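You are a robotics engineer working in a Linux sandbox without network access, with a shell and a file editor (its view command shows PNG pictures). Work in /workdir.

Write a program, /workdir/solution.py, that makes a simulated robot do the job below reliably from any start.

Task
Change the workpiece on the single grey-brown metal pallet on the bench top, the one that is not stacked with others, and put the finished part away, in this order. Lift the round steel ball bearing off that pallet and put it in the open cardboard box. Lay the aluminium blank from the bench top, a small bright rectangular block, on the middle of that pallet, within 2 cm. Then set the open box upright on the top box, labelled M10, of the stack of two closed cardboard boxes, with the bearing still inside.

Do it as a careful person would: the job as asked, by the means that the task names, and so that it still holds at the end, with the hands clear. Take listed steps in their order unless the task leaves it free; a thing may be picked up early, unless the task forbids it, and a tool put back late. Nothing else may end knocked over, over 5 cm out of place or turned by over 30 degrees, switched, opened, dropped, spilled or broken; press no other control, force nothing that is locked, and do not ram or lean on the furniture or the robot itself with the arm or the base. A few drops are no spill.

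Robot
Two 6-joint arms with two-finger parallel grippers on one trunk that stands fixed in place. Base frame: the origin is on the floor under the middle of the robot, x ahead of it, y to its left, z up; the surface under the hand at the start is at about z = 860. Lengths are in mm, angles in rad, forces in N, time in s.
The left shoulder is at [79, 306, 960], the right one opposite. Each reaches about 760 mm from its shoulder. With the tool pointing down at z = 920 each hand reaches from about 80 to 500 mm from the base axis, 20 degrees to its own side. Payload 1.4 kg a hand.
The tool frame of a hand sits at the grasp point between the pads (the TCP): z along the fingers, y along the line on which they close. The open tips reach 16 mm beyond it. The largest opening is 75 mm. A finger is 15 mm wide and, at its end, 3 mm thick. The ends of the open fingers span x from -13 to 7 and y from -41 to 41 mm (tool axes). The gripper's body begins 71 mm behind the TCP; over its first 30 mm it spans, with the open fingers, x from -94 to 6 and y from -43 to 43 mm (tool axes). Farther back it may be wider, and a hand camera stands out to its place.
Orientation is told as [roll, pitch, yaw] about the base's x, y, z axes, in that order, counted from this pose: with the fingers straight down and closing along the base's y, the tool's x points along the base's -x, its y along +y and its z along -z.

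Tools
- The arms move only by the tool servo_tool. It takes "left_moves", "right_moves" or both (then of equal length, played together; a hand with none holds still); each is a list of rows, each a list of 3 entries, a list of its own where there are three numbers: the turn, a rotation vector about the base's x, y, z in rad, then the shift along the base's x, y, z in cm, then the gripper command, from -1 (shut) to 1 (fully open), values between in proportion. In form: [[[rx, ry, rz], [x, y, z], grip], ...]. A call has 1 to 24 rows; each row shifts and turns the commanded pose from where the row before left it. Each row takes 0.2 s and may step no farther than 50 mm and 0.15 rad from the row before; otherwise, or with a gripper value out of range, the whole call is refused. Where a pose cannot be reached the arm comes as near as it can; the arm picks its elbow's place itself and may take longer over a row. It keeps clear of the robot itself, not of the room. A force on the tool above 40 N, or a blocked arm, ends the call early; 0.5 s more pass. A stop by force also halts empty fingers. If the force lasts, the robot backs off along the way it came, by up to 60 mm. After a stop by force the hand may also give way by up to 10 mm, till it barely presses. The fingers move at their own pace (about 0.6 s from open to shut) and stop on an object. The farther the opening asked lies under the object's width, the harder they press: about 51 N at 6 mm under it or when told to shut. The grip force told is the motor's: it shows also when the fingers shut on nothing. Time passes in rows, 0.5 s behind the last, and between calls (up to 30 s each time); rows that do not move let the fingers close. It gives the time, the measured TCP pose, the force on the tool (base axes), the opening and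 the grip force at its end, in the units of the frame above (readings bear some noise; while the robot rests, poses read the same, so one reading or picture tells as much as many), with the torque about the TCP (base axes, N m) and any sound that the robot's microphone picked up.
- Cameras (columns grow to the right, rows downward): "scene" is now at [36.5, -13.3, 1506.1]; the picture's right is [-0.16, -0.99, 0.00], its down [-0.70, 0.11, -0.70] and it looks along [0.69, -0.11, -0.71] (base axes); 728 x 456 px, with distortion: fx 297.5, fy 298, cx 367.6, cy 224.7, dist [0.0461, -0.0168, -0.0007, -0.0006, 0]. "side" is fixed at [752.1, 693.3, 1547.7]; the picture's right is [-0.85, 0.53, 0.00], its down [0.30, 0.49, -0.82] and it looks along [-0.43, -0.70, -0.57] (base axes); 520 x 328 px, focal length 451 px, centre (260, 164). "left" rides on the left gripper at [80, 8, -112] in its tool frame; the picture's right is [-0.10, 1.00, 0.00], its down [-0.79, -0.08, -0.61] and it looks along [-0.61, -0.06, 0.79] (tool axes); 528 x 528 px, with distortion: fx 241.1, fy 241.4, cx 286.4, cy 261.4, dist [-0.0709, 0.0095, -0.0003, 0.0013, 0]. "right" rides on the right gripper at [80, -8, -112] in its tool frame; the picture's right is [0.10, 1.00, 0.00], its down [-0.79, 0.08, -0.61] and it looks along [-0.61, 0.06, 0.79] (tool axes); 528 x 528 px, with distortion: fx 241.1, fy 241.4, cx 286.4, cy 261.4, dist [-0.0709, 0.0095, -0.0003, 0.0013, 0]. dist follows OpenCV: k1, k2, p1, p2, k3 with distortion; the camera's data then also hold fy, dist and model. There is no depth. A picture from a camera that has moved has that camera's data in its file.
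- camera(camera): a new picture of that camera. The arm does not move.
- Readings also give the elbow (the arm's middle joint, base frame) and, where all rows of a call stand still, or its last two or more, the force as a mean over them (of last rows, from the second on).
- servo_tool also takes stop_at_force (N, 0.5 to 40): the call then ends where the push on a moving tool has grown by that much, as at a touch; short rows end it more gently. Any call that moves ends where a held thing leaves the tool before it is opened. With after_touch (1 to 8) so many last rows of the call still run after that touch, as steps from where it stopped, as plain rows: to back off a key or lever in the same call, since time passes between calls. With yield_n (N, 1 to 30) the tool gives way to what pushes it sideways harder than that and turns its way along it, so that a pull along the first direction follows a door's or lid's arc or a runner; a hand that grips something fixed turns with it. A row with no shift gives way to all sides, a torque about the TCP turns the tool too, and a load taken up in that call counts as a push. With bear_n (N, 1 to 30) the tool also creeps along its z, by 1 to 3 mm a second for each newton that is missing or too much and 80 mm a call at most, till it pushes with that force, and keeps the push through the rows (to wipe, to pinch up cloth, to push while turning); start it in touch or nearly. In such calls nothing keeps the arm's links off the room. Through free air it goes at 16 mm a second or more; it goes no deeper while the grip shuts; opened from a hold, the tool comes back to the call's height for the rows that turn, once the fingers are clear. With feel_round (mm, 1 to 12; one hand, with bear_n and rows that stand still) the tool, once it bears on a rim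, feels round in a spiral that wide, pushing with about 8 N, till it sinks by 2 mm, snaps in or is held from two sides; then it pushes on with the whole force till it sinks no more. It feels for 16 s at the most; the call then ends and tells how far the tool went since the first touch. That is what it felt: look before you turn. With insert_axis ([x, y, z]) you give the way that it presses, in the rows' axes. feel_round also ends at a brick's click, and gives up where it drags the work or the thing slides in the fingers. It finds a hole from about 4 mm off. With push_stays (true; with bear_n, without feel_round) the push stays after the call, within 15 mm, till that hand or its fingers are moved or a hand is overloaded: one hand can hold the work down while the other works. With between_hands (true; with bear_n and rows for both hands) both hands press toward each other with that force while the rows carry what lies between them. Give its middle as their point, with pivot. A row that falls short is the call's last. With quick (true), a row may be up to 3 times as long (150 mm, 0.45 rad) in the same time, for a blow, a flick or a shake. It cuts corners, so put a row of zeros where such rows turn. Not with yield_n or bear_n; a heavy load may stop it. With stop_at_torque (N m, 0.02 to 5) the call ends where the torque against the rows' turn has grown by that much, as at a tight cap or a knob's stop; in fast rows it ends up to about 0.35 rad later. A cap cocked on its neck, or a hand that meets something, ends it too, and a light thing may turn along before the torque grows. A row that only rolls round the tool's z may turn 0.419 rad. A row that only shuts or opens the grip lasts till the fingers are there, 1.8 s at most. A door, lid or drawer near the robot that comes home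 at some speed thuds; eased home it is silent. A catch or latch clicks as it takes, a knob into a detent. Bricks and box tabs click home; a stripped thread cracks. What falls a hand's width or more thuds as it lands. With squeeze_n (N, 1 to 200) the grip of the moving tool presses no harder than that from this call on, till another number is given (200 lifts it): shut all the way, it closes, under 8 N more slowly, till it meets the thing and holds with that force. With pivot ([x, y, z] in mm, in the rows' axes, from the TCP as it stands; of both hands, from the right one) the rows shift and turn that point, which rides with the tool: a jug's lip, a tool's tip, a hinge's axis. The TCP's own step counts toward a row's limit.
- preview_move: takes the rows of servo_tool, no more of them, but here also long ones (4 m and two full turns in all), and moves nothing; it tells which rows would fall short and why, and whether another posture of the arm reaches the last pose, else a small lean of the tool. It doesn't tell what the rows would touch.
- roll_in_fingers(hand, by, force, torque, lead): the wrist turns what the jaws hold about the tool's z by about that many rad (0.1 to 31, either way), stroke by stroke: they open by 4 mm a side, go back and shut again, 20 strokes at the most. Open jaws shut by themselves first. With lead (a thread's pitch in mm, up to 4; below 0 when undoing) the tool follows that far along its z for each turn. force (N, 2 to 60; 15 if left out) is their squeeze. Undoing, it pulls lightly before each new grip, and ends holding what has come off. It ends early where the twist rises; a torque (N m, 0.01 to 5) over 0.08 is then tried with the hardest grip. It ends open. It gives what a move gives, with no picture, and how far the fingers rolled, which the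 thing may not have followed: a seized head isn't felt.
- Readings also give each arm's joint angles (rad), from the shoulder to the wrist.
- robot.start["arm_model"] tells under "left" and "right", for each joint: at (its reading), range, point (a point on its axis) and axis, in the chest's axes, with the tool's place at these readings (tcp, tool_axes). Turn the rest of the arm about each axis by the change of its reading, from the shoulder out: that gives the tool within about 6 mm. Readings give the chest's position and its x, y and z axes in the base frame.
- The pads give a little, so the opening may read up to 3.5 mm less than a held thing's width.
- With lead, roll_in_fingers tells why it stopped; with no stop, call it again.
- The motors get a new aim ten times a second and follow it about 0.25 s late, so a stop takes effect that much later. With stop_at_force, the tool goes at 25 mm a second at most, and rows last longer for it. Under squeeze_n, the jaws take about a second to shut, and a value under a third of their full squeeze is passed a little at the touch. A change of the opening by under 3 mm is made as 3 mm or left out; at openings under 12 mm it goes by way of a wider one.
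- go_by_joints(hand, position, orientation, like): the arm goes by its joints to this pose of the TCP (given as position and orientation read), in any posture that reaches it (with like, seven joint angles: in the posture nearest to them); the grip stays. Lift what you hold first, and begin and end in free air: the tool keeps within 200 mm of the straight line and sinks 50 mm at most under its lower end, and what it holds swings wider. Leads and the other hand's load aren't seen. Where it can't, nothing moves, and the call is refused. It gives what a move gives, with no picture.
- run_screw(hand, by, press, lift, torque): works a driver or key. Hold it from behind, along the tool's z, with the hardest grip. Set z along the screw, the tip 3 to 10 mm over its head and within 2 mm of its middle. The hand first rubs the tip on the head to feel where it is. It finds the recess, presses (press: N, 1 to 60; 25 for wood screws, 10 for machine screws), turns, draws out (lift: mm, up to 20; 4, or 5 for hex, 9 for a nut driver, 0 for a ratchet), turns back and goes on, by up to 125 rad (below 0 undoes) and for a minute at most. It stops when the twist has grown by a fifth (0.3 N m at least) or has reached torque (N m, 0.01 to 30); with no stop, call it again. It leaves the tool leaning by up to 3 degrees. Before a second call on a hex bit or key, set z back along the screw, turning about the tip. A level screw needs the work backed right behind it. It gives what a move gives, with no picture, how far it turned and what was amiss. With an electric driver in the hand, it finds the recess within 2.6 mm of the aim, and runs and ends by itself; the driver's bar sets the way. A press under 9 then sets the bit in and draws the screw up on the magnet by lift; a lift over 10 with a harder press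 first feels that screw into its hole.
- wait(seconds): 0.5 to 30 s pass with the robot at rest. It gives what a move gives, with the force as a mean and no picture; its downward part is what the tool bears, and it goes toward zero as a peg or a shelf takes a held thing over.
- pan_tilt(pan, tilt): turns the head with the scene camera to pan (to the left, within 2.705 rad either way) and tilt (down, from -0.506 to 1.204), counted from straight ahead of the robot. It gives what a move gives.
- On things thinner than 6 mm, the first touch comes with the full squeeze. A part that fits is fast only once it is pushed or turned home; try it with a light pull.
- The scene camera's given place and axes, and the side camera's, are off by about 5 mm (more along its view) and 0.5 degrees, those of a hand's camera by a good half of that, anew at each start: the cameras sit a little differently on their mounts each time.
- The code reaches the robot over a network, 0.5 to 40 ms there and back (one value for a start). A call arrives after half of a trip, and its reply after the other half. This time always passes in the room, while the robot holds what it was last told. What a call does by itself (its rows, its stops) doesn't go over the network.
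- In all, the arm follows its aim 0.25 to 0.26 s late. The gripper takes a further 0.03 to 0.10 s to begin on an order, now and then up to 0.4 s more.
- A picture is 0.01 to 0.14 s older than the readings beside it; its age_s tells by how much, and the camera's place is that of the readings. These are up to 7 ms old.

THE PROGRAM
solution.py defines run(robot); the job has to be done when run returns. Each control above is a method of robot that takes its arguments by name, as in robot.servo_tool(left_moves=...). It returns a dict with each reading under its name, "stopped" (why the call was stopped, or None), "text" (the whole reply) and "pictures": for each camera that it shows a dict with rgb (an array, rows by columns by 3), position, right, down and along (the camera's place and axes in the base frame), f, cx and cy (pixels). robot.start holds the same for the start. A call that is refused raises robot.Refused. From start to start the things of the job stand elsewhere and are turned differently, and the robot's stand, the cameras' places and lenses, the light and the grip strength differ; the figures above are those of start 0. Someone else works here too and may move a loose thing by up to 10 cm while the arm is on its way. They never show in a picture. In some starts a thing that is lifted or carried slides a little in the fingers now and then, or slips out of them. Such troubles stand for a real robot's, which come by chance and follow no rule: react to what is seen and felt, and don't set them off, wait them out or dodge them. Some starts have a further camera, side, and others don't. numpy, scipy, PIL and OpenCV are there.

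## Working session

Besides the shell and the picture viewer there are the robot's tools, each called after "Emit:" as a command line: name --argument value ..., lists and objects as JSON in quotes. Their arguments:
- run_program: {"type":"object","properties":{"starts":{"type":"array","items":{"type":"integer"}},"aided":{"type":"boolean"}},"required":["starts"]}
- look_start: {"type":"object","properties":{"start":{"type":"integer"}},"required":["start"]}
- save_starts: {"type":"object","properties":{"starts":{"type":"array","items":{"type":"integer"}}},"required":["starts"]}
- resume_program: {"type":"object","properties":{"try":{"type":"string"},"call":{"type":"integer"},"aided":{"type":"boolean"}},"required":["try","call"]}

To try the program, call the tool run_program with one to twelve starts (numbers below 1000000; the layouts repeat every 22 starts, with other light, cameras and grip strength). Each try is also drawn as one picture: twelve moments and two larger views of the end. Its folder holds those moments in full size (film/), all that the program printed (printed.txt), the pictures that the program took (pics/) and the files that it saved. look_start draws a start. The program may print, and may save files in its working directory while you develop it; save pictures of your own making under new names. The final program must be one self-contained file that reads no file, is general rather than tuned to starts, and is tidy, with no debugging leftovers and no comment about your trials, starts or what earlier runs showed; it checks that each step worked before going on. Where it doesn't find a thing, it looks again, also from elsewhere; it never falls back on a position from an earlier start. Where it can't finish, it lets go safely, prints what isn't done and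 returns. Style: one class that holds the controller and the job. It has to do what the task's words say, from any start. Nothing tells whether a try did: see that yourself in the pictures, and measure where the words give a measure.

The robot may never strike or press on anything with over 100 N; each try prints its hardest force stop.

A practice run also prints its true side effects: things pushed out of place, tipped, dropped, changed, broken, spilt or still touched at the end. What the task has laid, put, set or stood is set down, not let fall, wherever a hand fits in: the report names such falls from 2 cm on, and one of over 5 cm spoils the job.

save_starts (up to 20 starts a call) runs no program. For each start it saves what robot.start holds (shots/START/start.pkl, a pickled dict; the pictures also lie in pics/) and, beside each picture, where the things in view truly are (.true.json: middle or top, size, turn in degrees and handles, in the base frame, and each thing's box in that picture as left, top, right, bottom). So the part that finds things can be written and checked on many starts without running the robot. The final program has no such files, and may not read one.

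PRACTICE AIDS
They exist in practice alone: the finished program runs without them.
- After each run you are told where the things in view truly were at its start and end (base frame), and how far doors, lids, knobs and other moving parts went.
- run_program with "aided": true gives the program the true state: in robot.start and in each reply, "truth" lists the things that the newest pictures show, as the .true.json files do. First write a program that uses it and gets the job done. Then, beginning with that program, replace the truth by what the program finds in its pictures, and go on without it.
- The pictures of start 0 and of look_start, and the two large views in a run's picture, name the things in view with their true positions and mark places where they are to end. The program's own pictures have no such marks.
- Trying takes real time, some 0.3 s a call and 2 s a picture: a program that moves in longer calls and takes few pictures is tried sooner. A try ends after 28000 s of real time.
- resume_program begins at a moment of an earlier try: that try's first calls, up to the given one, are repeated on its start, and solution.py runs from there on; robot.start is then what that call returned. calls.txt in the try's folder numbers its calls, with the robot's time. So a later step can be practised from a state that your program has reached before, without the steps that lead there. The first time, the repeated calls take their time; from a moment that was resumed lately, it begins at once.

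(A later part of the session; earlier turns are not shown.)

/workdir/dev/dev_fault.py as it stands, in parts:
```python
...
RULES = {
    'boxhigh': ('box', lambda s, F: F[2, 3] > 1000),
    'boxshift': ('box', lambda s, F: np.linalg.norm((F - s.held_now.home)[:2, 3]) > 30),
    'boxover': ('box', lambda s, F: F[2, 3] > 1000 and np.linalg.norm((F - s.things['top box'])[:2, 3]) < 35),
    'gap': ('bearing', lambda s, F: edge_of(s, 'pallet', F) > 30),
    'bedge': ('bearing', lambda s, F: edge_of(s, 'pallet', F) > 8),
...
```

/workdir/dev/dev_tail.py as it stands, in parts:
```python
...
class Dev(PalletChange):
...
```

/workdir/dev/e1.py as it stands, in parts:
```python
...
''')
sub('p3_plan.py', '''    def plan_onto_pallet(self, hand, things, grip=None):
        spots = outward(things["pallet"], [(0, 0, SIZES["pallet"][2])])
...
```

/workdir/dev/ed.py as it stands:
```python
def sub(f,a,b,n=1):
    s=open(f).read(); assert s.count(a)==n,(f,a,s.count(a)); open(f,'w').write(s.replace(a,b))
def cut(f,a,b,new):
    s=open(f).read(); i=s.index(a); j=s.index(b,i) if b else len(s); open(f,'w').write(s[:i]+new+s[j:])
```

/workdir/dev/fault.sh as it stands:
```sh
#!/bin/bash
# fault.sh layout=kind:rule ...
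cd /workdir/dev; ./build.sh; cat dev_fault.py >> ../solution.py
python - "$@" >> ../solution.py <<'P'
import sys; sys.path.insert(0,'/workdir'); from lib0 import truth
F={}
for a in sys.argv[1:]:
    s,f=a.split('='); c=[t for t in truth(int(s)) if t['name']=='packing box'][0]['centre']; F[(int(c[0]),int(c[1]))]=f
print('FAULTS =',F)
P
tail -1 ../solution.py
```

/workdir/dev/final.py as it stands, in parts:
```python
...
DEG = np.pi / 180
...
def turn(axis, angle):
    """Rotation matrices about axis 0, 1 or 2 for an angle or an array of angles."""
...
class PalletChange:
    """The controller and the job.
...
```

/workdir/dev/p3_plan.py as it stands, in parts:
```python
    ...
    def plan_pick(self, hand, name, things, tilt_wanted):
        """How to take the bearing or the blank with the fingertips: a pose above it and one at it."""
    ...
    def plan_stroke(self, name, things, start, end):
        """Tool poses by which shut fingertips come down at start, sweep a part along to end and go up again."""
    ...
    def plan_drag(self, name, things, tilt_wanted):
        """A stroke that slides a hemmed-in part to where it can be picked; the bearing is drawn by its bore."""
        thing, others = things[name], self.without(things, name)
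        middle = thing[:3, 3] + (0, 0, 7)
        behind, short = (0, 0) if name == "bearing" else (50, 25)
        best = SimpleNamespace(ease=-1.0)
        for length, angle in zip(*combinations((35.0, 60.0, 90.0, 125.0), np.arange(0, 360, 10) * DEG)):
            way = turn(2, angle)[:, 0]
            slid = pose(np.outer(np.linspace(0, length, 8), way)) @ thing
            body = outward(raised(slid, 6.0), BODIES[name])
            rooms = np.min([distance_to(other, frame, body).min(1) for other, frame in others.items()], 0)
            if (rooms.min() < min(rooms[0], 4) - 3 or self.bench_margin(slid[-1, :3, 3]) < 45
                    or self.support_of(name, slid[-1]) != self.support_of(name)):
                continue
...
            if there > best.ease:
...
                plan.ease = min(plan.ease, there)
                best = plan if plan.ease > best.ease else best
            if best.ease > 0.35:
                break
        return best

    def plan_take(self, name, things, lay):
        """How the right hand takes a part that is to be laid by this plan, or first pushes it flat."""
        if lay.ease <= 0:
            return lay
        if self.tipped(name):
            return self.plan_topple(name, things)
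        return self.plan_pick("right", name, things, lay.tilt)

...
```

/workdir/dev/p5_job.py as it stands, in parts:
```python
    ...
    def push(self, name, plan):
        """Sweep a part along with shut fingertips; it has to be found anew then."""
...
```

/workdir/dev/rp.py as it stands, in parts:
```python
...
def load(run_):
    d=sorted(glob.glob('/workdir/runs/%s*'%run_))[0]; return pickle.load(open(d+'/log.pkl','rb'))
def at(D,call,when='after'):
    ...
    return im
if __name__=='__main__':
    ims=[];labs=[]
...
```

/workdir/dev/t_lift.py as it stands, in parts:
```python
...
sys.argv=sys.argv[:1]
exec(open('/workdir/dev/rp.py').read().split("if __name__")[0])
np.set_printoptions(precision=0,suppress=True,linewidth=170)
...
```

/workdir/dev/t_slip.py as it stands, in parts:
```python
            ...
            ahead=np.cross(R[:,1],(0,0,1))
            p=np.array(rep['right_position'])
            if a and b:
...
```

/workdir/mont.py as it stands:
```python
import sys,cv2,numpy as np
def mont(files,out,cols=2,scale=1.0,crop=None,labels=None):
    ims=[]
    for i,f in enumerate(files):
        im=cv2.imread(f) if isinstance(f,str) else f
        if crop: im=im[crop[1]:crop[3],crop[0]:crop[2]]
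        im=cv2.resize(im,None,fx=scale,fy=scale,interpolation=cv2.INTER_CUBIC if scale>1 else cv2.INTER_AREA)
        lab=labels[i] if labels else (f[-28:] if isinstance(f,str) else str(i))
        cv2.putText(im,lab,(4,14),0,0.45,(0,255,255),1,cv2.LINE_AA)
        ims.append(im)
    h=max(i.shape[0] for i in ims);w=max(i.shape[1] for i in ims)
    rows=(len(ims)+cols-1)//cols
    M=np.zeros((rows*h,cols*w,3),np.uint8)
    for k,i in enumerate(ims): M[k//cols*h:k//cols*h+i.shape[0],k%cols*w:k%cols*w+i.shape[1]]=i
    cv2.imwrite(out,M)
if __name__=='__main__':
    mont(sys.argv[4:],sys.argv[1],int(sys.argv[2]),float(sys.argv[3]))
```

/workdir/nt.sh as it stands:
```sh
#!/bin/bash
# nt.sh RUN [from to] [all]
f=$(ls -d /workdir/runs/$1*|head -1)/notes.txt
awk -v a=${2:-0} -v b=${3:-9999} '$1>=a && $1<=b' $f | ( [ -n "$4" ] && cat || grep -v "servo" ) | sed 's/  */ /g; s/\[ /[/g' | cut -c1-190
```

Emit:
run_program --starts '[14,8,7,2,9,21,5,18]' --aided true

```text
start 14: the program ran to its end; ended at 536 s after 288 calls; force stops 0; side effects: none; picture: runs/028_start14/film.png
truly, at the start (base frame, mm): ball bearing middle [570.0, -270.0, 899.0], turned 0.0 degrees; packing box middle [677.0, -8.0, 900.0], turned -158.0 degrees; aluminium blank middle [494.0, -93.0, 870.0], turned 18.0 degrees; pallet middle [561.0, -270.0, 876.0], turned 0.0 degrees; stud box middle [580.0, 270.0, 965.0], turned 0.0 degrees; stud box middle [580.0, 270.0, 895.0], turned 90.0 degrees; dowel pin middle [720.0, -305.0, 895.0], turned 0.0 degrees; dowel pin middle [720.0, -350.0, 895.0], turned 0.0 degrees; dowel block middle [720.0, -350.0, 875.0], turned -90.0 degrees; dowel pin middle [750.0, -250.0, 887.0], turned 0.0 degrees; middle bench drawer middle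 [583.0, -50.0, 711.0], slid to 0.0 (shut 0.0, open 380.0); left bench drawer middle [583.0, 503.0, 711.0], slid to 0.0 (shut 0.0, open 380.0); right bench drawer middle [583.0, -603.0, 711.0], slid to 0.0 (shut 0.0, open 380.0); job card middle [740.0, -580.0, 860.0], turned -90.0 degrees
truly, at the end (base frame, mm): ball bearing middle [580.0, 268.0, 1011.0], turned -115.0 degrees; packing box middle [582.0, 271.0, 1040.0], turned -149.0 degrees; aluminium blank middle [566.0, -269.0, 902.0], turned 3.0 degrees; pallet middle [561.0, -270.0, 876.0], turned 0.0 degrees; stud box middle [580.0, 270.0, 965.0], turned 0.0 degrees
truly, parts that move: middle bench drawer slides from 0 (shut) to 380 (open) mm: 0 at the start, 0 to 0 on the way, 0 at the end; left bench drawer slides from 0 (shut) to 380 (open) mm: 0 at the start, 0 to 0 on the way, 0 at the end; right bench drawer slides from 0 (shut) to 380 (open) mm: 0 at the start, 0 to 0 on the way, 0 at the end; heater switch turns from 0 (shut) to 90 (open) degrees: 0 at the start, 0 to 0 on the way, 0 at the end
Setback: the right hand doesn't see the box where it was
Setback: the right hand was stopped: its fingers are empty
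The job is done.

start 8: the program ran to its end; ended at 393 s after 239 calls; force stops 0; side effects: none; picture: runs/028_start8/film.png
truly, at the start (base frame, mm): ball bearing middle [520.0, -220.0, 899.0], turned 0.0 degrees; packing box middle [614.0, 98.0, 900.0], turned -166.0 degrees; aluminium blank middle [417.0, -12.0, 870.0], turned 122.0 degrees; pallet middle [511.0, -220.0, 876.0], turned 0.0 degrees; stud box middle [530.0, 320.0, 965.0], turned 0.0 degrees; stud box middle [530.0, 320.0, 895.0], turned 90.0 degrees; dowel pin middle [670.0, -300.0, 895.0], turned 0.0 degrees; dowel block middle [670.0, -300.0, 875.0], turned -90.0 degrees; dowel pin middle [670.0, -255.0, 895.0], turned 0.0 degrees; right bench drawer middle [533.0, -553.0, 711.0], slid to 0.0 (shut 0.0, open 380.0); left bench drawer middle [533.0, 553.0, 711.0], slid to 0.0 (shut 0.0, open 380.0); dowel pin middle [700.0, -200.0, 887.0], turned 0.0 degrees; middle bench drawer middle [533.0, 0.0, 711.0], slid to 0.0 (shut 0.0, open 380.0); job card middle [690.0, -530.0, 860.0], turned -90.0 degrees
truly, at the end (base frame, mm): ball bearing middle [534.0, 336.0, 1011.0], turned 65.0 degrees; packing box middle [531.0, 324.0, 1040.0], turned -180.0 degrees; aluminium blank middle [519.0, -220.0, 902.0], turned 10.0 degrees; pallet middle [511.0, -220.0, 876.0], turned 0.0 degrees; stud box middle [530.0, 320.0, 965.0], turned 0.0 degrees; stud box middle [530.0, 320.0, 895.0], turned 90.0 degrees
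truly, parts that move: right bench drawer slides from 0 (shut) to 380 (open) mm: 0 at the start, 0 to 0 on the way, 0 at the end; left bench drawer slides from 0 (shut) to 380 (open) mm: 0 at the start, 0 to 0 on the way, 0 at the end; middle bench drawer slides from 0 (shut) to 380 (open) mm: 0 at the start, 0 to 0 on the way, 0 at the end; heater switch turns from 0 (shut) to 90 (open) degrees: 0 at the start, 0 to 0 on the way, 0 at the end; gauge lifting handle slides from 0 (shut) to 42 (open) mm: -0 at the start, -0 to -0 on the way, -0 at the end
Setback: the right hand was stopped: its fingers are empty
Setback: the right hand doesn't see the box where it was
The job is done.

start 7: the program ran to its end; ended at 365 s after 233 calls; force stops 0; side effects: none; picture: runs/028_start7/film.png
truly, at the start (base frame, mm): ball bearing middle [520.0, -220.0, 899.0], turned 0.0 degrees; packing box middle [576.0, -6.0, 900.0], turned -176.0 degrees; aluminium blank middle [394.0, -58.0, 870.0], turned 19.0 degrees; pallet middle [511.0, -220.0, 876.0], turned 0.0 degrees; stud box middle [530.0, 320.0, 965.0], turned 0.0 degrees; stud box middle [530.0, 320.0, 895.0], turned 90.0 degrees; dowel pin middle [670.0, -300.0, 895.0], turned 0.0 degrees; dowel block middle [670.0, -300.0, 875.0], turned -90.0 degrees; dowel pin middle [670.0, -255.0, 895.0], turned 0.0 degrees; right bench drawer middle [533.0, -553.0, 711.0], slid to 0.0 (shut 0.0, open 380.0); left bench drawer middle [533.0, 553.0, 711.0], slid to 0.0 (shut 0.0, open 380.0); dowel pin middle [700.0, -200.0, 887.0], turned 0.0 degrees; middle bench drawer middle [533.0, 0.0, 711.0], slid to 0.0 (shut 0.0, open 380.0); job card middle [690.0, -530.0, 860.0], turned -90.0 degrees
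truly, at the end (base frame, mm): ball bearing middle [533.0, 322.0, 1011.0], turned 31.0 degrees; packing box middle [531.0, 323.0, 1040.0], turned -180.0 degrees; aluminium blank middle [516.0, -222.0, 902.0], turned -81.0 degrees; pallet middle [511.0, -220.0, 876.0], turned 0.0 degrees; stud box middle [530.0, 320.0, 965.0], turned 0.0 degrees; stud box middle [530.0, 320.0, 895.0], turned 90.0 degrees
truly, parts that move: right bench drawer slides from 0 (shut) to 380 (open) mm: 0 at the start, 0 to 0 on the way, 0 at the end; left bench drawer slides from 0 (shut) to 380 (open) mm: 0 at the start, 0 to 0 on the way, 0 at the end; middle bench drawer slides from 0 (shut) to 380 (open) mm: 0 at the start, 0 to 0 on the way, 0 at the end; heater switch turns from 0 (shut) to 90 (open) degrees: 0 at the start, 0 to 0 on the way, 0 at the end; cell stop button slides from 0 (shut) to 6 (open) mm: 0 at the start, 0 to 0 on the way, 0 at the end; gauge lifting handle slides from 0 (shut) to 42 (open) mm: -0 at the start, -0 to -0 on the way, -0 at the end
Setback: the right hand was stopped: its fingers are empty
Setback: the blank isn't where it was
The job is done.

start 2: the program ran to its end; ended at 573 s after 243 calls; force stops 0; side effects: none; picture: runs/028_start2/film.png
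truly, at the start (base frame, mm): ball bearing middle [520.0, -220.0, 899.0], turned 0.0 degrees; packing box middle [590.0, 64.0, 900.0], turned 98.0 degrees; aluminium blank middle [390.0, -43.0, 870.0], turned 43.0 degrees; pallet middle [511.0, -220.0, 876.0], turned 0.0 degrees; stud box middle [530.0, 320.0, 965.0], turned 0.0 degrees; stud box middle [530.0, 320.0, 895.0], turned 90.0 degrees; dowel pin middle [670.0, -300.0, 895.0], turned 0.0 degrees; dowel block middle [670.0, -300.0, 875.0], turned -90.0 degrees; dowel pin middle [670.0, -255.0, 895.0], turned 0.0 degrees; left bench drawer middle [533.0, 553.0, 711.0], slid to 0.0 (shut 0.0, open 380.0); right bench drawer middle [533.0, -553.0, 711.0], slid to 0.0 (shut 0.0, open 380.0); dowel pin middle [700.0, -200.0, 887.0], turned 0.0 degrees; middle bench drawer middle [533.0, 0.0, 711.0], slid to 0.0 (shut 0.0, open 380.0)
truly, at the end (base frame, mm): ball bearing middle [530.0, 318.0, 1011.0], turned -86.0 degrees; packing box middle [528.0, 321.0, 1040.0], turned -180.0 degrees; aluminium blank middle [519.0, -220.0, 902.0], turned 9.0 degrees; pallet middle [511.0, -220.0, 876.0], turned 0.0 degrees; stud box middle [530.0, 320.0, 965.0], turned 0.0 degrees; stud box middle [530.0, 320.0, 895.0], turned 90.0 degrees
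truly, parts that move: left bench drawer slides from 0 (shut) to 380 (open) mm: 0 at the start, 0 to 0 on the way, 0 at the end; right bench drawer slides from 0 (shut) to 380 (open) mm: 0 at the start, 0 to 0 on the way, 0 at the end; middle bench drawer slides from 0 (shut) to 380 (open) mm: 0 at the start, 0 to 0 on the way, 0 at the end; heater switch turns from 0 (shut) to 90 (open) degrees: 0 at the start, 0 to 0 on the way, 0 at the end; gauge lifting handle slides from 0 (shut) to 42 (open) mm: -0 at the start, -0 to -0 on the way, -0 at the end
Setback: the right hand was stopped: its fingers are empty
The job is done.

start 9: the program ran to its end; ended at 395 s after 227 calls; force stops 0; side effects: none; picture: runs/028_start9/film.png
truly, at the start (base frame, mm): ball bearing middle [470.0, -270.0, 899.0], turned 0.0 degrees; packing box middle [617.0, -11.0, 900.0], turned 15.0 degrees; aluminium blank middle [357.0, -110.0, 870.0], turned -73.0 degrees; pallet middle [461.0, -270.0, 876.0], turned 0.0 degrees; stud box middle [480.0, 270.0, 965.0], turned 0.0 degrees; dowel pin middle [620.0, -305.0, 895.0], turned 0.0 degrees; dowel pin middle [620.0, -350.0, 895.0], turned 0.0 degrees; dowel block middle [620.0, -350.0, 875.0], turned -90.0 degrees; stud box middle [480.0, 270.0, 895.0], turned 90.0 degrees; dowel pin middle [650.0, -250.0, 887.0], turned 0.0 degrees; middle bench drawer middle [483.0, -50.0, 711.0], slid to 0.0 (shut 0.0, open 380.0); right bench drawer middle [483.0, -603.0, 711.0], slid to 0.0 (shut 0.0, open 380.0); left bench drawer middle [483.0, 503.0, 711.0], slid to 0.0 (shut 0.0, open 380.0); job card middle [640.0, -580.0, 860.0], turned -90.0 degrees; oil pad tin middle [750.0, -340.0, 869.0], turned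 -90.0 degrees
truly, at the end (base frame, mm): ball bearing middle [479.0, 307.0, 1011.0], turned -80.0 degrees; packing box middle [481.0, 271.0, 1040.0], turned 1.0 degrees; aluminium blank middle [466.0, -271.0, 902.0], turned -87.0 degrees; pallet middle [461.0, -270.0, 876.0], turned 0.0 degrees; stud box middle [480.0, 270.0, 965.0], turned 0.0 degrees; stud box middle [480.0, 270.0, 895.0], turned 90.0 degrees
truly, parts that move: middle bench drawer slides from 0 (shut) to 380 (open) mm: 0 at the start, 0 to 0 on the way, 0 at the end; right bench drawer slides from 0 (shut) to 380 (open) mm: 0 at the start, 0 to 0 on the way, 0 at the end; left bench drawer slides from 0 (shut) to 380 (open) mm: 0 at the start, 0 to 0 on the way, 0 at the end; heater switch turns from 0 (shut) to 90 (open) degrees: 0 at the start, 0 to 0 on the way, 0 at the end; cell stop button slides from 0 (shut) to 6 (open) mm: 0 at the start, 0 to 0 on the way, 0 at the end; gauge lifting handle slides from 0 (shut) to 42 (open) mm: -0 at the start, -0 to -0 on the way, -0 at the end; reset button slides from 0 (shut) to 4 (open) mm: -0 at the start, -0 to -0 on the way, -0 at the end
Setback: the right hand was stopped: its fingers are empty
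Setback: the right hand doesn't see the blank where it was
The job is done.

start 21: the program ran to its end; ended at 397 s after 249 calls; force stops 0; side effects: bearing was dropped, not set down; ball bearing was let fall 11 cm into its place; picture: runs/028_start21/film.png
truly, at the start (base frame, mm): ball bearing middle [470.0, -270.0, 899.0], turned 0.0 degrees; packing box middle [550.0, 59.0, 900.0], turned -2.0 degrees; aluminium blank middle [436.0, -121.0, 870.0], turned -63.0 degrees; pallet middle [461.0, -270.0, 876.0], turned 0.0 degrees; stud box middle [480.0, 270.0, 965.0], turned 0.0 degrees; dowel pin middle [620.0, -305.0, 895.0], turned 0.0 degrees; dowel pin middle [620.0, -350.0, 895.0], turned 0.0 degrees; dowel block middle [620.0, -350.0, 875.0], turned -90.0 degrees; stud box middle [480.0, 270.0, 895.0], turned 90.0 degrees; dowel pin middle [650.0, -250.0, 887.0], turned 0.0 degrees; middle bench drawer middle [483.0, -50.0, 711.0], slid to 0.0 (shut 0.0, open 380.0); right bench drawer middle [483.0, -603.0, 711.0], slid to 0.0 (shut 0.0, open 380.0); left bench drawer middle [483.0, 503.0, 711.0], slid to 0.0 (shut 0.0, open 380.0); job card middle [640.0, -580.0, 860.0], turned -90.0 degrees; oil pad tin middle [750.0, -340.0, 869.0], turned -90.0 degrees
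truly, at the end (base frame, mm): ball bearing middle [482.0, 276.0, 1011.0], turned -54.0 degrees; packing box middle [479.0, 274.0, 1040.0], turned 1.0 degrees; aluminium blank middle [466.0, -269.0, 902.0], turned 5.0 degrees; pallet middle [461.0, -270.0, 876.0], turned 0.0 degrees; stud box middle [480.0, 270.0, 965.0], turned 0.0 degrees; stud box middle [480.0, 270.0, 895.0], turned 90.0 degrees
truly, parts that move: middle bench drawer slides from 0 (shut) to 380 (open) mm: 0 at the start, 0 to 0 on the way, 0 at the end; right bench drawer slides from 0 (shut) to 380 (open) mm: 0 at the start, 0 to 0 on the way, 0 at the end; left bench drawer slides from 0 (shut) to 380 (open) mm: 0 at the start, 0 to 0 on the way, 0 at the end; heater switch turns from 0 (shut) to 90 (open) degrees: 0 at the start, 0 to 0 on the way, 0 at the end; cell stop button slides from 0 (shut) to 6 (open) mm: 0 at the start, 0 to 0 on the way, 0 at the end; gauge lifting handle slides from 0 (shut) to 42 (open) mm: -0 at the start, -0 to -0 on the way, -0 at the end
Setback: the right hand was stopped: its fingers are empty
The job is done.

start 5: the program ran to its end; ended at 274 s after 177 calls; force stops 0; side effects: none; picture: runs/028_start5/film.png
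truly, at the start (base frame, mm): ball bearing middle [470.0, -320.0, 899.0], turned 0.0 degrees; packing box middle [561.0, -24.0, 900.0], turned -60.0 degrees; aluminium blank middle [336.0, -161.0, 870.0], turned 124.0 degrees; pallet middle [461.0, -320.0, 876.0], turned 0.0 degrees; stud box middle [480.0, 220.0, 965.0], turned 0.0 degrees; left bench drawer middle [483.0, 453.0, 711.0], slid to 0.0 (shut 0.0, open 380.0); stud box middle [480.0, 220.0, 895.0], turned 90.0 degrees; sanding block middle [630.0, 580.0, 875.0], turned -80.0 degrees; dowel pin middle [620.0, -355.0, 895.0], turned 0.0 degrees; middle bench drawer middle [483.0, -100.0, 711.0], slid to 0.0 (shut 0.0, open 380.0); dowel pin middle [620.0, -400.0, 895.0], turned 0.0 degrees; dowel block middle [620.0, -400.0, 875.0], turned -90.0 degrees; dowel pin middle [650.0, -300.0, 887.0], turned 0.0 degrees; steel plate middle [655.0, 720.0, 870.0], turned 0.0 degrees; marker start button middle [782.0, 530.0, 900.0], slid to -0.0 (shut 0.0, open 4.0); right bench drawer middle [483.0, -653.0, 711.0], slid to 0.0 (shut 0.0, open 380.0)
truly, at the end (base frame, mm): ball bearing middle [476.0, 219.0, 1011.0], turned 85.0 degrees; packing box middle [477.0, 220.0, 1040.0], turned 0.0 degrees; aluminium blank middle [467.0, -322.0, 902.0], turned 176.0 degrees; pallet middle [461.0, -320.0, 876.0], turned 0.0 degrees; stud box middle [480.0, 220.0, 965.0], turned 0.0 degrees; stud box middle [480.0, 220.0, 895.0], turned 90.0 degrees
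truly, parts that move: left bench drawer slides from 0 (shut) to 380 (open) mm: 0 at the start, 0 to 0 on the way, 0 at the end; middle bench drawer slides from 0 (shut) to 380 (open) mm: 0 at the start, 0 to 0 on the way, 0 at the end; marker start button slides from 0 (shut) to 4 (open) mm: -0 at the start, -0 to -0 on the way, -0 at the end; right bench drawer slides from 0 (shut) to 380 (open) mm: 0 at the start, 0 to 0 on the way, 0 at the end; bench scale tare button slides from 0 (shut) to 2 (open) mm: -0 at the start, -0 to -0 on the way, -0 at the end; heater switch turns from 0 (shut) to 90 (open) degrees: 0 at the start, 0 to 0 on the way, 0 at the end; cell stop button slides from 0 (shut) to 6 (open) mm: 0 at the start, 0 to 0 on the way, 0 at the end; gauge lifting handle slides from 0 (shut) to 42 (open) mm: -0 at the start, -0 to -0 on the way, -0 at the end
Setback: the right hand doesn't see the blank where it was
Setback: the right hand was stopped: its fingers are empty
The job is done.

start 18: the program ran to its end; ended at 458 s after 268 calls; force stops 0; side effects: none; picture: runs/028_start18/film.png
truly, at the start (base frame, mm): ball bearing middle [520.0, -270.0, 899.0], turned 0.0 degrees; packing box middle [584.0, 21.0, 900.0], turned -20.0 degrees; aluminium blank middle [400.0, -82.0, 870.0], turned 84.0 degrees; pallet middle [511.0, -270.0, 876.0], turned 0.0 degrees; stud box middle [530.0, 270.0, 965.0], turned 0.0 degrees; stud box middle [530.0, 270.0, 895.0], turned 90.0 degrees; left bench drawer middle [533.0, 503.0, 711.0], slid to 0.0 (shut 0.0, open 380.0); dowel pin middle [670.0, -305.0, 895.0], turned 0.0 degrees; dowel pin middle [670.0, -350.0, 895.0], turned 0.0 degrees; dowel block middle [670.0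, -350.0, 875.0], turned -90.0 degrees; middle bench drawer middle [533.0, -50.0, 711.0], slid to 0.0 (shut 0.0, open 380.0); dowel pin middle [700.0, -250.0, 887.0], turned 0.0 degrees; right bench drawer middle [533.0, -603.0, 711.0], slid to 0.0 (shut 0.0, open 380.0)
truly, at the end (base frame, mm): ball bearing middle [525.0, 321.0, 1011.0], turned 114.0 degrees; packing box middle [533.0, 272.0, 1040.0], turned 1.0 degrees; aluminium blank middle [517.0, -270.0, 902.0], turned 3.0 degrees; pallet middle [511.0, -270.0, 876.0], turned 0.0 degrees; stud box middle [530.0, 270.0, 965.0], turned 0.0 degrees; stud box middle [530.0, 270.0, 895.0], turned 90.0 degrees
truly, parts that move: left bench drawer slides from 0 (shut) to 380 (open) mm: 0 at the start, 0 to 0 on the way, 0 at the end; middle bench drawer slides from 0 (shut) to 380 (open) mm: 0 at the start, 0 to 0 on the way, 0 at the end; right bench drawer slides from 0 (shut) to 380 (open) mm: 0 at the start, 0 to 0 on the way, 0 at the end; heater switch turns from 0 (shut) to 90 (open) degrees: 0 at the start, 0 to 0 on the way, 0 at the end; cell stop button slides from 0 (shut) to 6 (open) mm: 0 at the start, 0 to 0 on the way, 0 at the end; gauge lifting handle slides from 0 (shut) to 42 (open) mm: -0 at the start, -0 to -0 on the way, -0 at the end
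Setback: the right hand was stopped: stopped in row 12 (right hand): the held thing left the tool; the commanded pose is now the measured one
Setback: the right hand doesn't see the bearing where it was
The job is done.
```

```bash
cd /workdir/dev; python t_health.py 028; for r in 21 2 9 18; do echo == $r; ../nt.sh 028_start$r/ | grep -v "look" | awk '{printf "%s ", $0; print ""}' | tr '\n' ';' | sed 's/ [0-9]*\.[0-9] / /g' | cut -c1-1100; echo; done
```

```text
028_start14 k!kbr!b>rkT F15 127 look scene MISS ['bearing']; 129 look scene MISS ['bearing']; 131 look scene MISS ['bearing']; 133 bea tilt 73/107; 199 setdown tilt 24; 280 jump [4.9, -0.2, 3.0]; 284 look left MISS ['bearing']
028_start18 br!b>r!rkT F16 75 look scene MISS ['bearing']; 77 look scene MISS ['bearing']; 79 look scene MISS ['bearing']; 139 look right MISS ['bearing']
028_start2 br!>rkT F14 71 look scene MISS ['bearing']; 73 look scene MISS ['bearing']; 75 look scene MISS ['bearing']; 77 look right MISS ['bearing']; 79 look right MISS ['bearing']; 81 look right MISS ['bearing']; 83 look right MISS ['bearing']; 86 look right MISS ['bearing']; 88 look right MISS ['bearing']; 90 look right MISS ['bearing']; 92 look right MISS ['bearing']; 95 bea tilt 0/180; 119 look right MISS ['bearing']; 119 bea tilt 0/180; 123 look right MISS ['bearing']; 123 bea tilt 0/180; 126 look right MISS ['bearing']; 126 bea tilt 0/180; 128 look right MISS ['bearing']; 128 bea tilt 0/180; 132 bea tilt 8/173; 136 bea tilt 16/165; 141 bea tilt 15/166; 144 bea tilt 16/166; 149 bea tilt 16/165; 149 setdown tilt 165; 162 bea tilt 0/180; 236 jump [4.6, 0.1, 4.2]; 240 bea tilt 0/180
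028_start21 kbr!>>rkT F13 138 bea tilt 0/180; 140 look right MISS ['bearing']; 140 bea tilt 0/180; 143 look right MISS ['bearing']; 143 bea tilt 0/180; 147 bea tilt 2/179; 150 bea tilt 4/175; 150 setdown tilt 175; 163 bea tilt 0/180; 246 bea tilt 0/180
028_start5 rk!k!kT F14 38 setdown tilt 8; 65 look right MISS ['blank']
028_start7 br!brk!kT F14 125 setdown tilt 24
028_start8 kbr!rk!kT F13 144 setdown tilt 16
028_start9 br!>>rk!kT F17 111 look right MISS ['bearing']; 111 bea tilt 0/180; 113 look right MISS ['bearing']; 113 bea tilt 0/180; 115 look right MISS ['bearing']; 115 bea tilt 0/180; 117 look right MISS ['bearing']; 117 bea tilt 0/180; 121 bea tilt 7/172; 123 bea tilt 20/160; 125 bea tilt 20/160; 125 setdown tilt 160; 134 bea tilt 0/180; 143 look right MISS ['blank']; 223 bea tilt 0/180; 224 bea tilt 0/180
== 21

== 2

== 9

== 18
awk: fatal: cannot open file `/workdir/runs/028_start21/calls.txt/notes.txt' for reading: Not a directory
awk: fatal: cannot open file `/workdir/runs/028_start2/calls.txt/notes.txt' for reading: Not a directory
awk: fatal: cannot open file `/workdir/runs/028_start9/calls.txt/notes.txt' for reading: Not a directory
awk: fatal: cannot open file `/workdir/runs/028_start18/calls.txt/notes.txt' for reading: Not a directory
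```

```bash
cd /workdir/dev; ../nt.sh 028_start21 88 165 all | cut -c1-165; ../nt.sh 028_start9 60 118 | cut -c1-175
```

```text
 88 177.2 look right ('bearing',) | fin 0.91/404 box 0.80/602 pal 0.98/687 bla 0.88/399 bea 0.95/287 | bea[3 -1 0] 0.1s
 89 178.4 servo r 3 ask [0.2 -0.6 -34.5] got [4.9 0.5 -28.8] at [471.5 -270. 951.1] tilt 29 F [-0.9 -1. 2.1] w 74.5 
 90 179.1 servo r 1 ask [-4.6 -1.1 -5.6] got [-3.9 -0.9 -7.3] at [467.6 -270.9 943.8] tilt 28 F [-3.2 -1.2 -1.2] w 74.5 
 91 179.1 look right ('bearing',) | fin 0.89/405 box 0.87/544 pal 0.98/651 bla 0.88/362 bea 0.97/296 | bea[4 -1 0] 0.2s
 92 180.5 servo r 3 ask [-1. -0.8 -33.2] got [-0.5 -0.8 -31. ] at [467.6 -270.7 912.6] tilt 28 F [0.7 0.7 1.6] w 74.5 
 93 181.2 servo r 1 ask [-0.4 -0. -2.3] got [0.3 0.3 -1.7] at [467.9 -270.4 910.9] tilt 28 F [3.2 0.2 3.5] w 74.5 
 94 181.2 look right ('bearing',) | fin 0.88/404 box 0.92/409 pal 0.98/887 bla 0.80/288 bea 0.93/296 | bea[4 -1 0] 0.2s
 94 181.2 GRASP right bearing 52
 95 182.9 servo r 1 ask [0. 0. 0.] got [0.3 -0.3 -0.2] at [467.9 -269.8 910.6] tilt 28 F [1.9 0.8 3.4] w 51.0 
 96 184.6 servo r 6 ask [-0.4 -0.9 69.7] got [-6.4 -0. 51.7] at [461.4 -269.8 962.3] tilt 25 F [0.6 0.9 -3.8] w 51.0 
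 97 185.6 servo r 2 ask [5.9 -0.9 17.7] got [3.3 -0.7 17.4] at [464.7 -270.5 979.7] tilt 28 F [0.4 0.8 -2.5] w 51.0 
 98 185.6 look right () | fin 0.89/367 bea 0.91/280 ; fin 0.89/375 bea 0.94/279 ; fin 0.89/367 box 0.81/613 pal 0.99/586 bla 0.88/413 bea 0.91/279 | bea[4 -2 0] 0.7s
 98 185.6 LAY box
 99 192.2 servo r 19 ask [25.4 207.2 15.9] got [26.5 204.4 24. ] at [491. -66.1 1004. ] tilt 35 F [-6.3 -3.2 -4.4] w 51.0 
100 192.9 servo r 1 ask [-1.7 5.6 -7.5] got [-1.2 6.9 -6.8] at [489.8 -59.1 997.2] tilt 34 F [-2.8 -3. -1.5] w 51.0 
101 194.5 servo r 4 ask [0. 0. 0.] got [1.2 0.4 2. ] at [491. -58.7 999.3] tilt 35 F [-3.7 -1.6 -2.4] w 67.0 
103 197.1 servo r 1 ask [0. 0. 0.] got [0.8 0.9 1.7] at [491.8 -57.8 1001. ] tilt 35 F [-2.9 -2.2 -2.6] w 0.0 
103 197.1 SETBACK the right hand was stopped: its fingers are empty
103 197.1 RELEASE right
104 198.2 servo r 1 ask [0. 0. 0.] got [1.1 1.1 1. ] at [492.9 -56.7 1002. ] tilt 35 F [4.1 0.7 1.5] w 63.8 
105 199.7 servo r 5 ask [-18.8 -16.1 50.1] got [-17.6 -13.2 39.5] at [475.3 -70. 1041.6] tilt 34 F [-1.1 0.4 -3.5] w 63.8 
106 200.4 servo r 1 ask [-1.3 -3. 10.4] got [-1.5 -3.1 14.1] at [473.8 -73.1 1055.6] tilt 36 F [9. 4.8 6. ] w 63.8 
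107 205.4 servo r 22 ask [-260.5 -408.7 26. ] got [-261.3 -419. 30.5] at [212.5 -492.1 1086.2] tilt 21 F [1. -0.2 -0.1] w 63.8 
107 205.4 WORK 16
109 206.4 look scene ('top box', 'box', 'pallet', 'blank', 'bearing') | top 0.85/421 box 0.77/754 pal 0.87/270 bla 0.81/121 low 0.90/232 ; bea 0.96/77 ; top 0.85/421
109 206.4 PUSH bearing
110 213.3 servo r 1 ask [0. 0. 0.] got [-0.8 0.6 -0.1] at [211.4 -491.5 1085.9] tilt 21 F [0.6 -1.1 1.7] w 0.0 
111 218.3 servo r 22 ask [295. 457.2 -115.9] got [295.1 463.8 -111.9] at [506.5 -27.7 974. ] tilt 34 F [-8.3 -7. -3.7] w 0.0 
112 218.3 look right () | fin 0.44/378 top 0.84/408 box 0.87/2456 low 0.95/179 bea 0.92/163 | 1.1s
113 221.2 servo r 6 ask [1.9 1.2 -65.2] got [3.8 4.5 -59.8] at [511.2 -22.6 914.1] tilt 35 F [1.5 0.7 2.8] w 0.0 
114 221.9 servo r 1 ask [-1.7 -3.2 -5.2] got [-1.1 -1.9 -5.2] at [510.2 -24.4 908.9] tilt 34 F [-0.3 -0.1 0.3] w 0.0 
115 221.9 look right () | fin 0.48/170 top 0.86/176 box 0.85/1950 low 0.84/1 | 0.2s
116 223.0 servo r 2 ask [0.2 -1.6 -21.2] got [-0.5 -1.2 -20.1] at [508.8 -25.4 888. ] tilt 34 F [-0.7 1.1 2.3] w 0.0 
117 224.1 servo r 3 ask [18.6 30.1 -1.2] got [18.8 24.4 -3.7] at [527.6 -1. 884.2] tilt 34 F [-8.5 -6.1 -0.5] w 0.0 
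118 226.2 servo r 8 ask [-0.1 6. 87.5] got [-1. 7.2 85.6] at [526.6 6.2 969.8] tilt 34 F [-9.4 -7. -2.9] w 0.0 
119 231.2 servo r 22 ask [-313.5 -487.1 111.8] got [-314.7 -494.8 102.6] at [211.9 -488.6 1072.5] tilt 19 F [0.8 1.7 -0.8] w 0.0 
119 231.2 WORK 15
121 232.2 look scene ('top box', 'box', 'pallet', 'blank', 'bearing') | box 0.78/743 ; top 0.86/421 box 0.78/743 pal 0.83/270 bla 0.83/121 low 0.90/232 ; bea 0.95/75
121 232.2 PUSH bearing
122 239.8 servo l 1 ask [0. 0. 0.] got [0.2 -0.2 -0.1] at [207.3 490.7 1087.8] tilt 21 F [-0.9 -1. -3.1] w 0.0 
123 244.9 servo l 22 ask [323.7 -498.7 -113.7] got [323.2 -486.6 -114.3] at [530.5 4. 973.5] tilt 33 F [-10. 5.3 -4.4] w 0.0 
124 244.9 look left () | fin 0.36/380 box 0.85/2829 pal 0.86/72 bea 0.92/273 | 1.1s
125 247.7 servo l 6 ask [-3.9 -5.2 -69.2] got [-5. -3.7 -69.3] at [525.4 4.5 907.7] tilt 33 F [-1.4 1.4 -0.6] w 0.0 
126 247.7 look left () | fin 0.34/381 box 0.92/2851 bea 0.88/144 | 0.2s
127 248.8 servo l 2 ask [0.1 -1.9 -21.4] got [1.6 -3.2 -15.6] at [527.8 2. 891.7] tilt 34 F [1.7 -0.8 3. ] w 0.0 
128 249.5 servo l 1 ask [-1.5 1.3 -6. ] got [-0.3 0.3 -6.5] at [527.4 2.3 885.2] tilt 34 F [3.7 -2.6 2.5] w 0.0 
129 250.8 servo l 4 ask [12. 34.1 0.5] got [10.5 24.2 -1. ] at [538. 26.6 884.1] tilt 35 F [5.3 -4.6 1.9] w 0.0 
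130 252.9 servo l 8 ask [1. 9.7 86.6] got [-3.2 15.8 79. ] at [534.7 42.4 963.1] tilt 32 F [-1.1 -1.3 -1.3] w 0.0 
131 253.6 servo l 1 ask [4.2 -6.3 8. ] got [4.4 -2.4 8.2] at [539.1 39.9 971.3] tilt 33 F [-4.8 1.7 -0.9] w 0.0 
132 258.6 servo l 22 ask [-333. 461.8 105.8] got [-326.8 448.3 110.5] at [212.4 488.2 1081.8] tilt 20 F [2. -0.1 1.3] w 0.0 
132 258.6 WORK 14
134 259.6 look scene ('top box', 'box', 'pallet', 'blank', 'bearing') | top 0.86/421 box 0.77/743 pal 0.87/270 bla 0.81/121 low 0.90/232 ; bea 0.86/75 ; top 0.86/421
134 259.6 PICK bearing
135 262.7 servo r 1 ask [0. 0. 0.] got [-0.4 1.3 -0.1] at [211.4 -487.8 1073.6] tilt 19 F [0.6 0.1 -0.4] w 74.8 
136 267.8 servo r 22 ask [317.4 492.9 -123.4] got [319.8 499. -116.2] at [531.2 11.2 957.4] tilt 36 F [3.9 1.6 0.9] w 74.8 
137 268.5 servo r 1 ask [0.7 2.9 -5.5] got [0.7 3.3 -5.7] at [531.9 14.5 951.6] tilt 36 F [-4.6 -2.8 -1.4] w 74.8 
138 268.5 look right ('bearing',) | fin 0.92/403 top 0.98/175 box 0.88/2581 low 0.97/83 bea 0.91/287 | bea[3 1 0] tilt 0/180 0.7s
139 270.3 servo r 3 ask [-0. 1. -33.2] got [0.8 2.1 -32.4] at [532.3 15.6 917.5] tilt 36 F [2.3 0.8 1.5] w 74.8 
140 270.3 look right ('bearing',) MISS ['bearing'] | fin 0.86/380 top 0.99/78 box 0.89/2219 | bea[3 1 0] tilt 0/180 0.4s
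141 271.8 servo r 3 ask [-1.1 -0.8 -35.1] got [-0.6 0.2 -29.9] at [531.9 15.3 886.9] tilt 37 F [0.7 0.7 1.2] w 74.8 
142 272.6 servo r 1 ask [-0.4 -0.9 -5.1] got [-0.4 -0.2 -5. ] at [531.6 15.1 881.9] tilt 36 F [-6.5 -3.8 1.3] w 74.8 
143 272.6 look right ('bearing',) MISS ['bearing'] | box 0.99/809 | bea[3 1 0] tilt 0/180 0.3s
143 272.6 GRASP right bearing 52
144 274.4 servo r 1 ask [0. 0. 0.] got [1.1 -0.8 0.1] at [533. 14.3 882.1] tilt 36 F [-2.6 -1.8 1.9] w 51.0 
145 276.1 servo r 6 ask [-1.2 0.3 69.7] got [-6.7 -4.2 50.7] at [526.3 10.2 932.7] tilt 33 F [-3.9 -3.2 -4.5] w 51.0 
146 277.1 servo r 2 ask [5.4 4.4 18.7] got [4.9 3.9 18.9] at [531.2 14.1 951.6] tilt 35 F [-8.2 -5.3 -4.9] w 51.0 
147 277.1 look right () | fin 0.87/356 bea 0.90/263 ; fin 0.87/363 bea 0.94/257 ; fin 0.87/356 top 0.97/227 box 0.87/2535 low 0.87/136 bea 0.90/262 | bea[3 1 1] tilt
147 277.1 LAY box
148 284.0 servo r 22 ask [-22. 3.2 30.7] got [-21.4 5. 23.8] at [510.1 19.1 975.4] tilt 40 F [5.6 2.8 0.2] w 51.0 
149 284.8 servo r 1 ask [-0.6 -1.8 7.3] got [-1.5 -1.6 8.5] at [508.6 17.5 983.9] tilt 41 F [11.4 6.2 2.8] w 51.0 
150 284.8 look right ('box',) | fin 0.74/354 bea 0.85/260 ; fin 0.74/359 bea 0.85/258 ; fin 0.74/354 top 0.82/452 box 0.88/2497 low 0.94/158 bea 0.85/260 | bea[5 1 0
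150 284.8 SET_DOWN right 864.4085349557841
151 287.4 servo r 7 ask [0.2 -1.5 -79.7] got [0. -1.3 -66. ] at [508.7 16.7 917.6] tilt 35 F [-9.7 -6.3 -3.4] w 51.0 
152 288.3 servo r 2 ask [0.5 0.1 -14.3] got [1. -0.2 -15.9] at [509.7 16.4 901.7] tilt 34 F [3. 2.2 0.7] w 51.0 
153 289.0 servo r 1 ask [-0.5 0.4 -10.5] got [1.3 1.4 -5.4] at [511. 17.8 896.4] tilt 34 F [-0.1 -0.2 1.5] w 51.0 
154 289.8 servo r 1 ask [0. 0. -3.] got [-1.3 -0.4 -3.2] at [509.7 17.5 893.2] tilt 34 F [1.1 -0.5 0.1] w 51.0 
155 290.5 servo r 1 ask [0. 0. -3.] got [-1.1 -0.2 -4.9] at [508.6 17.3 888.2] tilt 34 F [-5.7 -4.1 -0.6] w 51.0 
156 291.2 servo r 1 ask [0. 0. -3.] got [1. 0.1 -1.3] at [509.6 17.4 887. ] tilt 34 F [0.9 0.9 0.7] w 51.0 
157 291.9 servo r 1 ask [0. 0. -3.] got [-0.1 -0.1 -3.3] at [509.5 17.3 883.6] tilt 34 F [3.5 1.2 2.1] w 51.0 
158 292.6 servo r 1 ask [0. 0. -3.] got [1.4 1.3 -0.5] at [510.9 18.6 883.1] tilt 34 F [2.5 0.3 1.7] w 51.0 
159 293.4 servo r 1 ask [0. 0. -3.] got [1.4 1.3 -0.3] at [512.3 19.9 882.8] tilt 35 F [2.1 0.8 1.7] w 51.0 
159 293.4 RELEASE right
160 294.3 servo r 1 ask [0. 0. 0.] got [0.1 -0.2 -0. ] at [512.4 19.7 882.8] tilt 35 F [-0.1 -0.9 0.7] w 63.8 
161 296.6 servo r 9 ask [-3.3 -1.3 100.2] got [-3.6 0.3 82. ] at [508.8 20. 964.7] tilt 40 F [-1.1 -0.4 -1.8] w 63.8 
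162 297.5 servo r 2 ask [0. -1.9 18.7] got [-0.7 -1.2 21.4] at [508.1 18.8 986.2] tilt 42 F [7.3 4.8 1.5] w 63.8 
163 297.5 look right ('bearing',) | fin 0.73/399 top 0.85/486 box 0.86/2741 low 0.95/165 bea 0.91/299 | bea[4 0 1] tilt 0/180 0.8s
164 303.3 servo r 22 ask [-293.9 -501.7 95.4] got [-296.8 -510.6 99.7] at [210.2 -489.9 1086.4] tilt 21 F [-0.9 1.3 -3.5] w 63.8 
164 303.3 WORK 13
 61 106.5 look right ('bearing',) | fin 0.86/412 box 0.95/263 pal 0.99/721 bea 0.94/310 | bea[-1 -3 0] 0.2s
 61 106.5 GRASP right bearing 52
 65 110.9 look right () | fin 0.84/369 bea 0.91/296 ; fin 0.84/373 bea 0.95/291 ; fin 0.84/370 box 0.80/826 pal 0.99/560 bea 0.91/296 | bea[-1 -3 0] 0.6s
 65 110.9 LAY box
 71 123.1 SETBACK the right hand was stopped: its fingers are empty
 71 123.1 RELEASE right
 74 130.9 WORK 17
 76 132.0 look scene ('top box', 'box', 'pallet', 'blank', 'bearing') | top 0.87/492 box 0.82/853 pal 0.86/313 bla 0.76/147 low 0.94/270 ; bea 0.90/77 ; top 0.87/492 box 0.82/
 76 132.0 PUSH bearing
 80 148.0 look right () | fin 0.27/387 top 0.82/195 box 0.86/2084 pal 0.93/253 low 0.87/171 bea 0.97/79 | 1.2s
 83 151.8 look right () | fin 0.35/224 top 0.98/72 box 0.90/1755 pal 0.92/280 low 0.92/74 | 0.3s
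 87 161.0 WORK 16
 89 162.0 look scene ('top box', 'box', 'pallet', 'blank', 'bearing') | top 0.87/492 box 0.82/844 pal 0.89/313 bla 0.76/147 low 0.94/270 ; bea 0.97/83 ; top 0.87/492 box 0.82/
 89 162.0 PUSH bearing
 92 194.4 look right () | fin 0.35/388 top 0.82/182 box 0.87/2039 pal 0.95/87 low 0.89/231 bea 0.96/134 | 1.2s
 96 199.1 look right () | fin 0.43/279 top 0.98/66 box 0.93/1818 pal 0.96/129 low 0.97/111 | 0.4s
105 212.8 WORK 15
107 213.8 look scene ('top box', 'box', 'pallet', 'blank', 'bearing') | top 0.88/492 box 0.81/844 pal 0.88/313 bla 0.76/147 low 0.95/270 ; bea 0.97/88 ; top 0.88/492 box 0.81/
107 213.8 PICK bearing
111 224.9 look right ('bearing',) MISS ['bearing'] | fin 0.92/415 top 0.89/170 box 0.87/2294 low 0.94/85 | bea[-2 -1 1] tilt 0/180 1.2s
113 226.9 look right ('bearing',) MISS ['bearing'] | fin 0.90/415 top 0.90/160 box 0.88/2273 low 0.94/81 | bea[-2 -1 1] tilt 0/180 0.5s
115 228.7 look right ('bearing',) MISS ['bearing'] | fin 0.94/345 top 0.96/100 box 0.90/2023 | bea[-2 -1 1] tilt 0/180 0.4s
117 230.3 look right ('bearing',) MISS ['bearing'] | fin 0.49/34 top 0.99/124 box 0.94/1229 | bea[-2 -1 1] tilt 0/180 0.4s
117 230.3 GRASP right bearing 52
```

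```bash
cd /workdir/dev; cat > t_fall.py <<'E'
import sys,glob,pickle
A=sys.argv[1:]; sys.argv=sys.argv[:1]
exec(open('/workdir/dev/rp.py').read().split("if __name__")[0])
NAMES = {'packing box': 'box', 'pallet': 'pallet', 'ball bearing': 'bearing', 'aluminium blank': 'blank'}
for d in sorted(sum((glob.glob('/workdir/runs/%s*'%a) for a in A),[])):
    D=pickle.load(open(d+'/log.pkl','rb')); print(d)
    for nm in ('bearing','blank'):
        last=None; out=[]
        ev=[(s['call'],'t',s) for s in D['snaps']]+[(i+1,'w',rep) for i,(n,k,rep) in enumerate(D['log']) if n=='wait']
        for call,kind,s in sorted(ev,key=lambda e:e[0]):
            if kind=='w': out.append('%d:FALL tcp%s'%(call,np.round(s['right_position']).astype(int))); continue
            tr={NAMES.get(t['name']):t for t in s['rep'].get('truth') or []}
            if nm in tr:
                p=np.array(tr[nm]['centre'])
                if last is None or np.linalg.norm(p-last)>6:
                    rel=''
                    if 'box' in tr:
                        q=turn(2,-tr['box']['turn']*DEG if 'turn' in tr['box'] else 0)@(p-tr['box']['centre'])
                        if abs(q[0])<100 and abs(q[1])<80: rel='b(%.0f,%.0f)'%tuple(q[:2])
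                    out.append('%d:%s%s'%(call,p.round().astype(int),rel)); last=p
        print('  ',nm,' '.join(out).replace('[ ','[').replace('  ',' '))
E
python t_fall.py 028_start2 028_start9 028_start18 028_start8| grep -v "  blank"; python -c "
import pickle;D=pickle.load(open('/workdir/runs/028_start2/log.pkl','rb'));print(D['snaps'][0]['rep']['truth'][0])"
```

```text
/workdir/runs/028_start18
   bearing 6:[520 -270 899] 67:[518 -271 971] 69:FALL tcp[515 -136 1017] 75:[450 -83 886] 128:[456 -49 867] 166:[454 -50 934] 169:[571 -11 969]b(8,9) 188:[575 -15 871]b(12,5) 245:[573 -15 886]b(11,5) 249:[541  81 1029]b(31,39) 254:[527 317 1038]b(-8,49) 264:[525 321 1011]b(-8,49)
/workdir/runs/028_start2
   bearing 6:[520 -220 899] 60:[522 -219 961] 65:FALL tcp[502 -55 994] 71:[511 -45 871]b(4,-75) 114:[493  9 871]b(-14,-21) 132:[483  3 938]b(-25,-26) 136:[508 29 975]b(0,0) 141:[503 30 971]b(-5,1) 149:[506 26 978]b(-2,-3) 162:[508 26 871]b(0,-3) 220:[504 26 885]b(-1,-3) 224:[479  42 1038]b(-1,-3) 228:[532 314 1044]b(3,-3) 239:[530 318 1011]b(2,-3)
/workdir/runs/028_start21
   bearing 6:[470 -270 899] 98:[467 -269 968] 103:FALL tcp[492 -61 994] 109:[511 -23 871]b(16,-25) 121:[527 -3 871]b(17,-23) 134:[534 18 871]b(24,-2) 147:[533 18 940]b(24,-4) 150:[509 23 973]b(0,1) 163:[513 22 871]b(4,0) 226:[513 21 890]b(4,0) 229:[400  21 1040]b(3,0) 233:[484 269 1046]b(4,1) 245:[482 276 1011]b(3,2)
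/workdir/runs/028_start8
   bearing 6:[520 -220 899] 107:[520 -218 968] 113:FALL tcp[504 -99 998] 119:[495 -53 867] 139:[499 -54 938] 141:[506 69 966]b(0,11) 144:[508 72 972]b(2,14) 156:[511 69 871]b(5,11) 218:[509 67 885]b(4,10) 222:[490 145 1037]b(3,11) 226:[536 333 1043]b(3,11) 235:[534 336 1011]b(3,12)
/workdir/runs/028_start9
   bearing 6:[470 -270 899] 65:[470 -269 966] 71:FALL tcp[505 -83 1004] 76:[518 -79 871]b(-4,-49) 89:[533 -56 871]b(0,-44) 107:[527 -38 871]b(-6,-26) 121:[523 -42 941]b(-10,-30) 123:[538 -15 970]b(5,-3) 134:[530 -14 871]b(-3,-2) 204:[531 -18 888]b(-3,-2) 209:[469  97 1043]b(13,33) 212:[482 305 1036]b(-1,37) 223:[479 307 1011]b(-2,36)
{'name': 'ball bearing', 'centre': [520.0, -220.0, 899.0], 'size': [52.0, 52.0, 15.0], 'yaw': 0.0, 'tilt': 0, 'foot_top_z': [892.0, 907.0]}
```

```bash
cd /workdir/dev; python - <<'E'
from ed import *
cut('p3_plan.py','            there = self.plan_pick("right", name, {**things','    def plan_take','''            there = self.plan_pick("right", name, {**things, name: slid[-1]}, tilt_wanted).ease
            if there > max(best.worth + length / 400, 0):
                plan = self.plan_stroke(name, things, middle - behind * way, middle + (length - short) * way)
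                plan.ease = min(plan.ease, there)
                plan.worth = plan.ease - length / 400
                best = plan if plan.worth > best.worth else best
            if best.worth > 0.45:
                break
        return best

''')
sub('p3_plan.py','''(50, 25)
        best = SimpleNamespace(ease=-1.0)''','''(50, 25)
        best = SimpleNamespace(ease=-1.0, worth=-1.0)''')
open('dev_fault.py','a').write('''
_transfer = PalletChange.transfer


def faulty_transfer(s, name, onto, planner):
    if getattr(s, 'fault', None) == 'drag:' + name and onto != 'bench':
        s.fault = None
        return s.push(name, s.plan_drag(name, s.things, 25 * DEG))
    _transfer(s, name, onto, planner)


Dev.transfer = faulty_transfer
RULES['blank'] = RULES['bearing'] = (None, None)
''')
E
./fault.sh 14=drop:kedge22 13=drop:kedge20 1=drop:kedge24 16=drop:kedge18 0=drag:blank 4=drag:blank 15=drop:bedge14 12=drop:bedge16 10=drop:bedge12 19=drop:bedge15
```

```text
1854 ../solution.py
FAULTS = {(677, -8): 'drop:kedge22', (713, 18): 'drop:kedge20', (571, 32): 'drop:kedge24', (647, 11): 'drop:kedge18', (544, -12): 'drag:blank', (607, 11): 'drag:blank', (701, -7): 'drop:bedge14', (538, 18): 'drop:bedge16', (557, 81): 'drop:bedge12', (539, -44): 'drop:bedge15'}
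```

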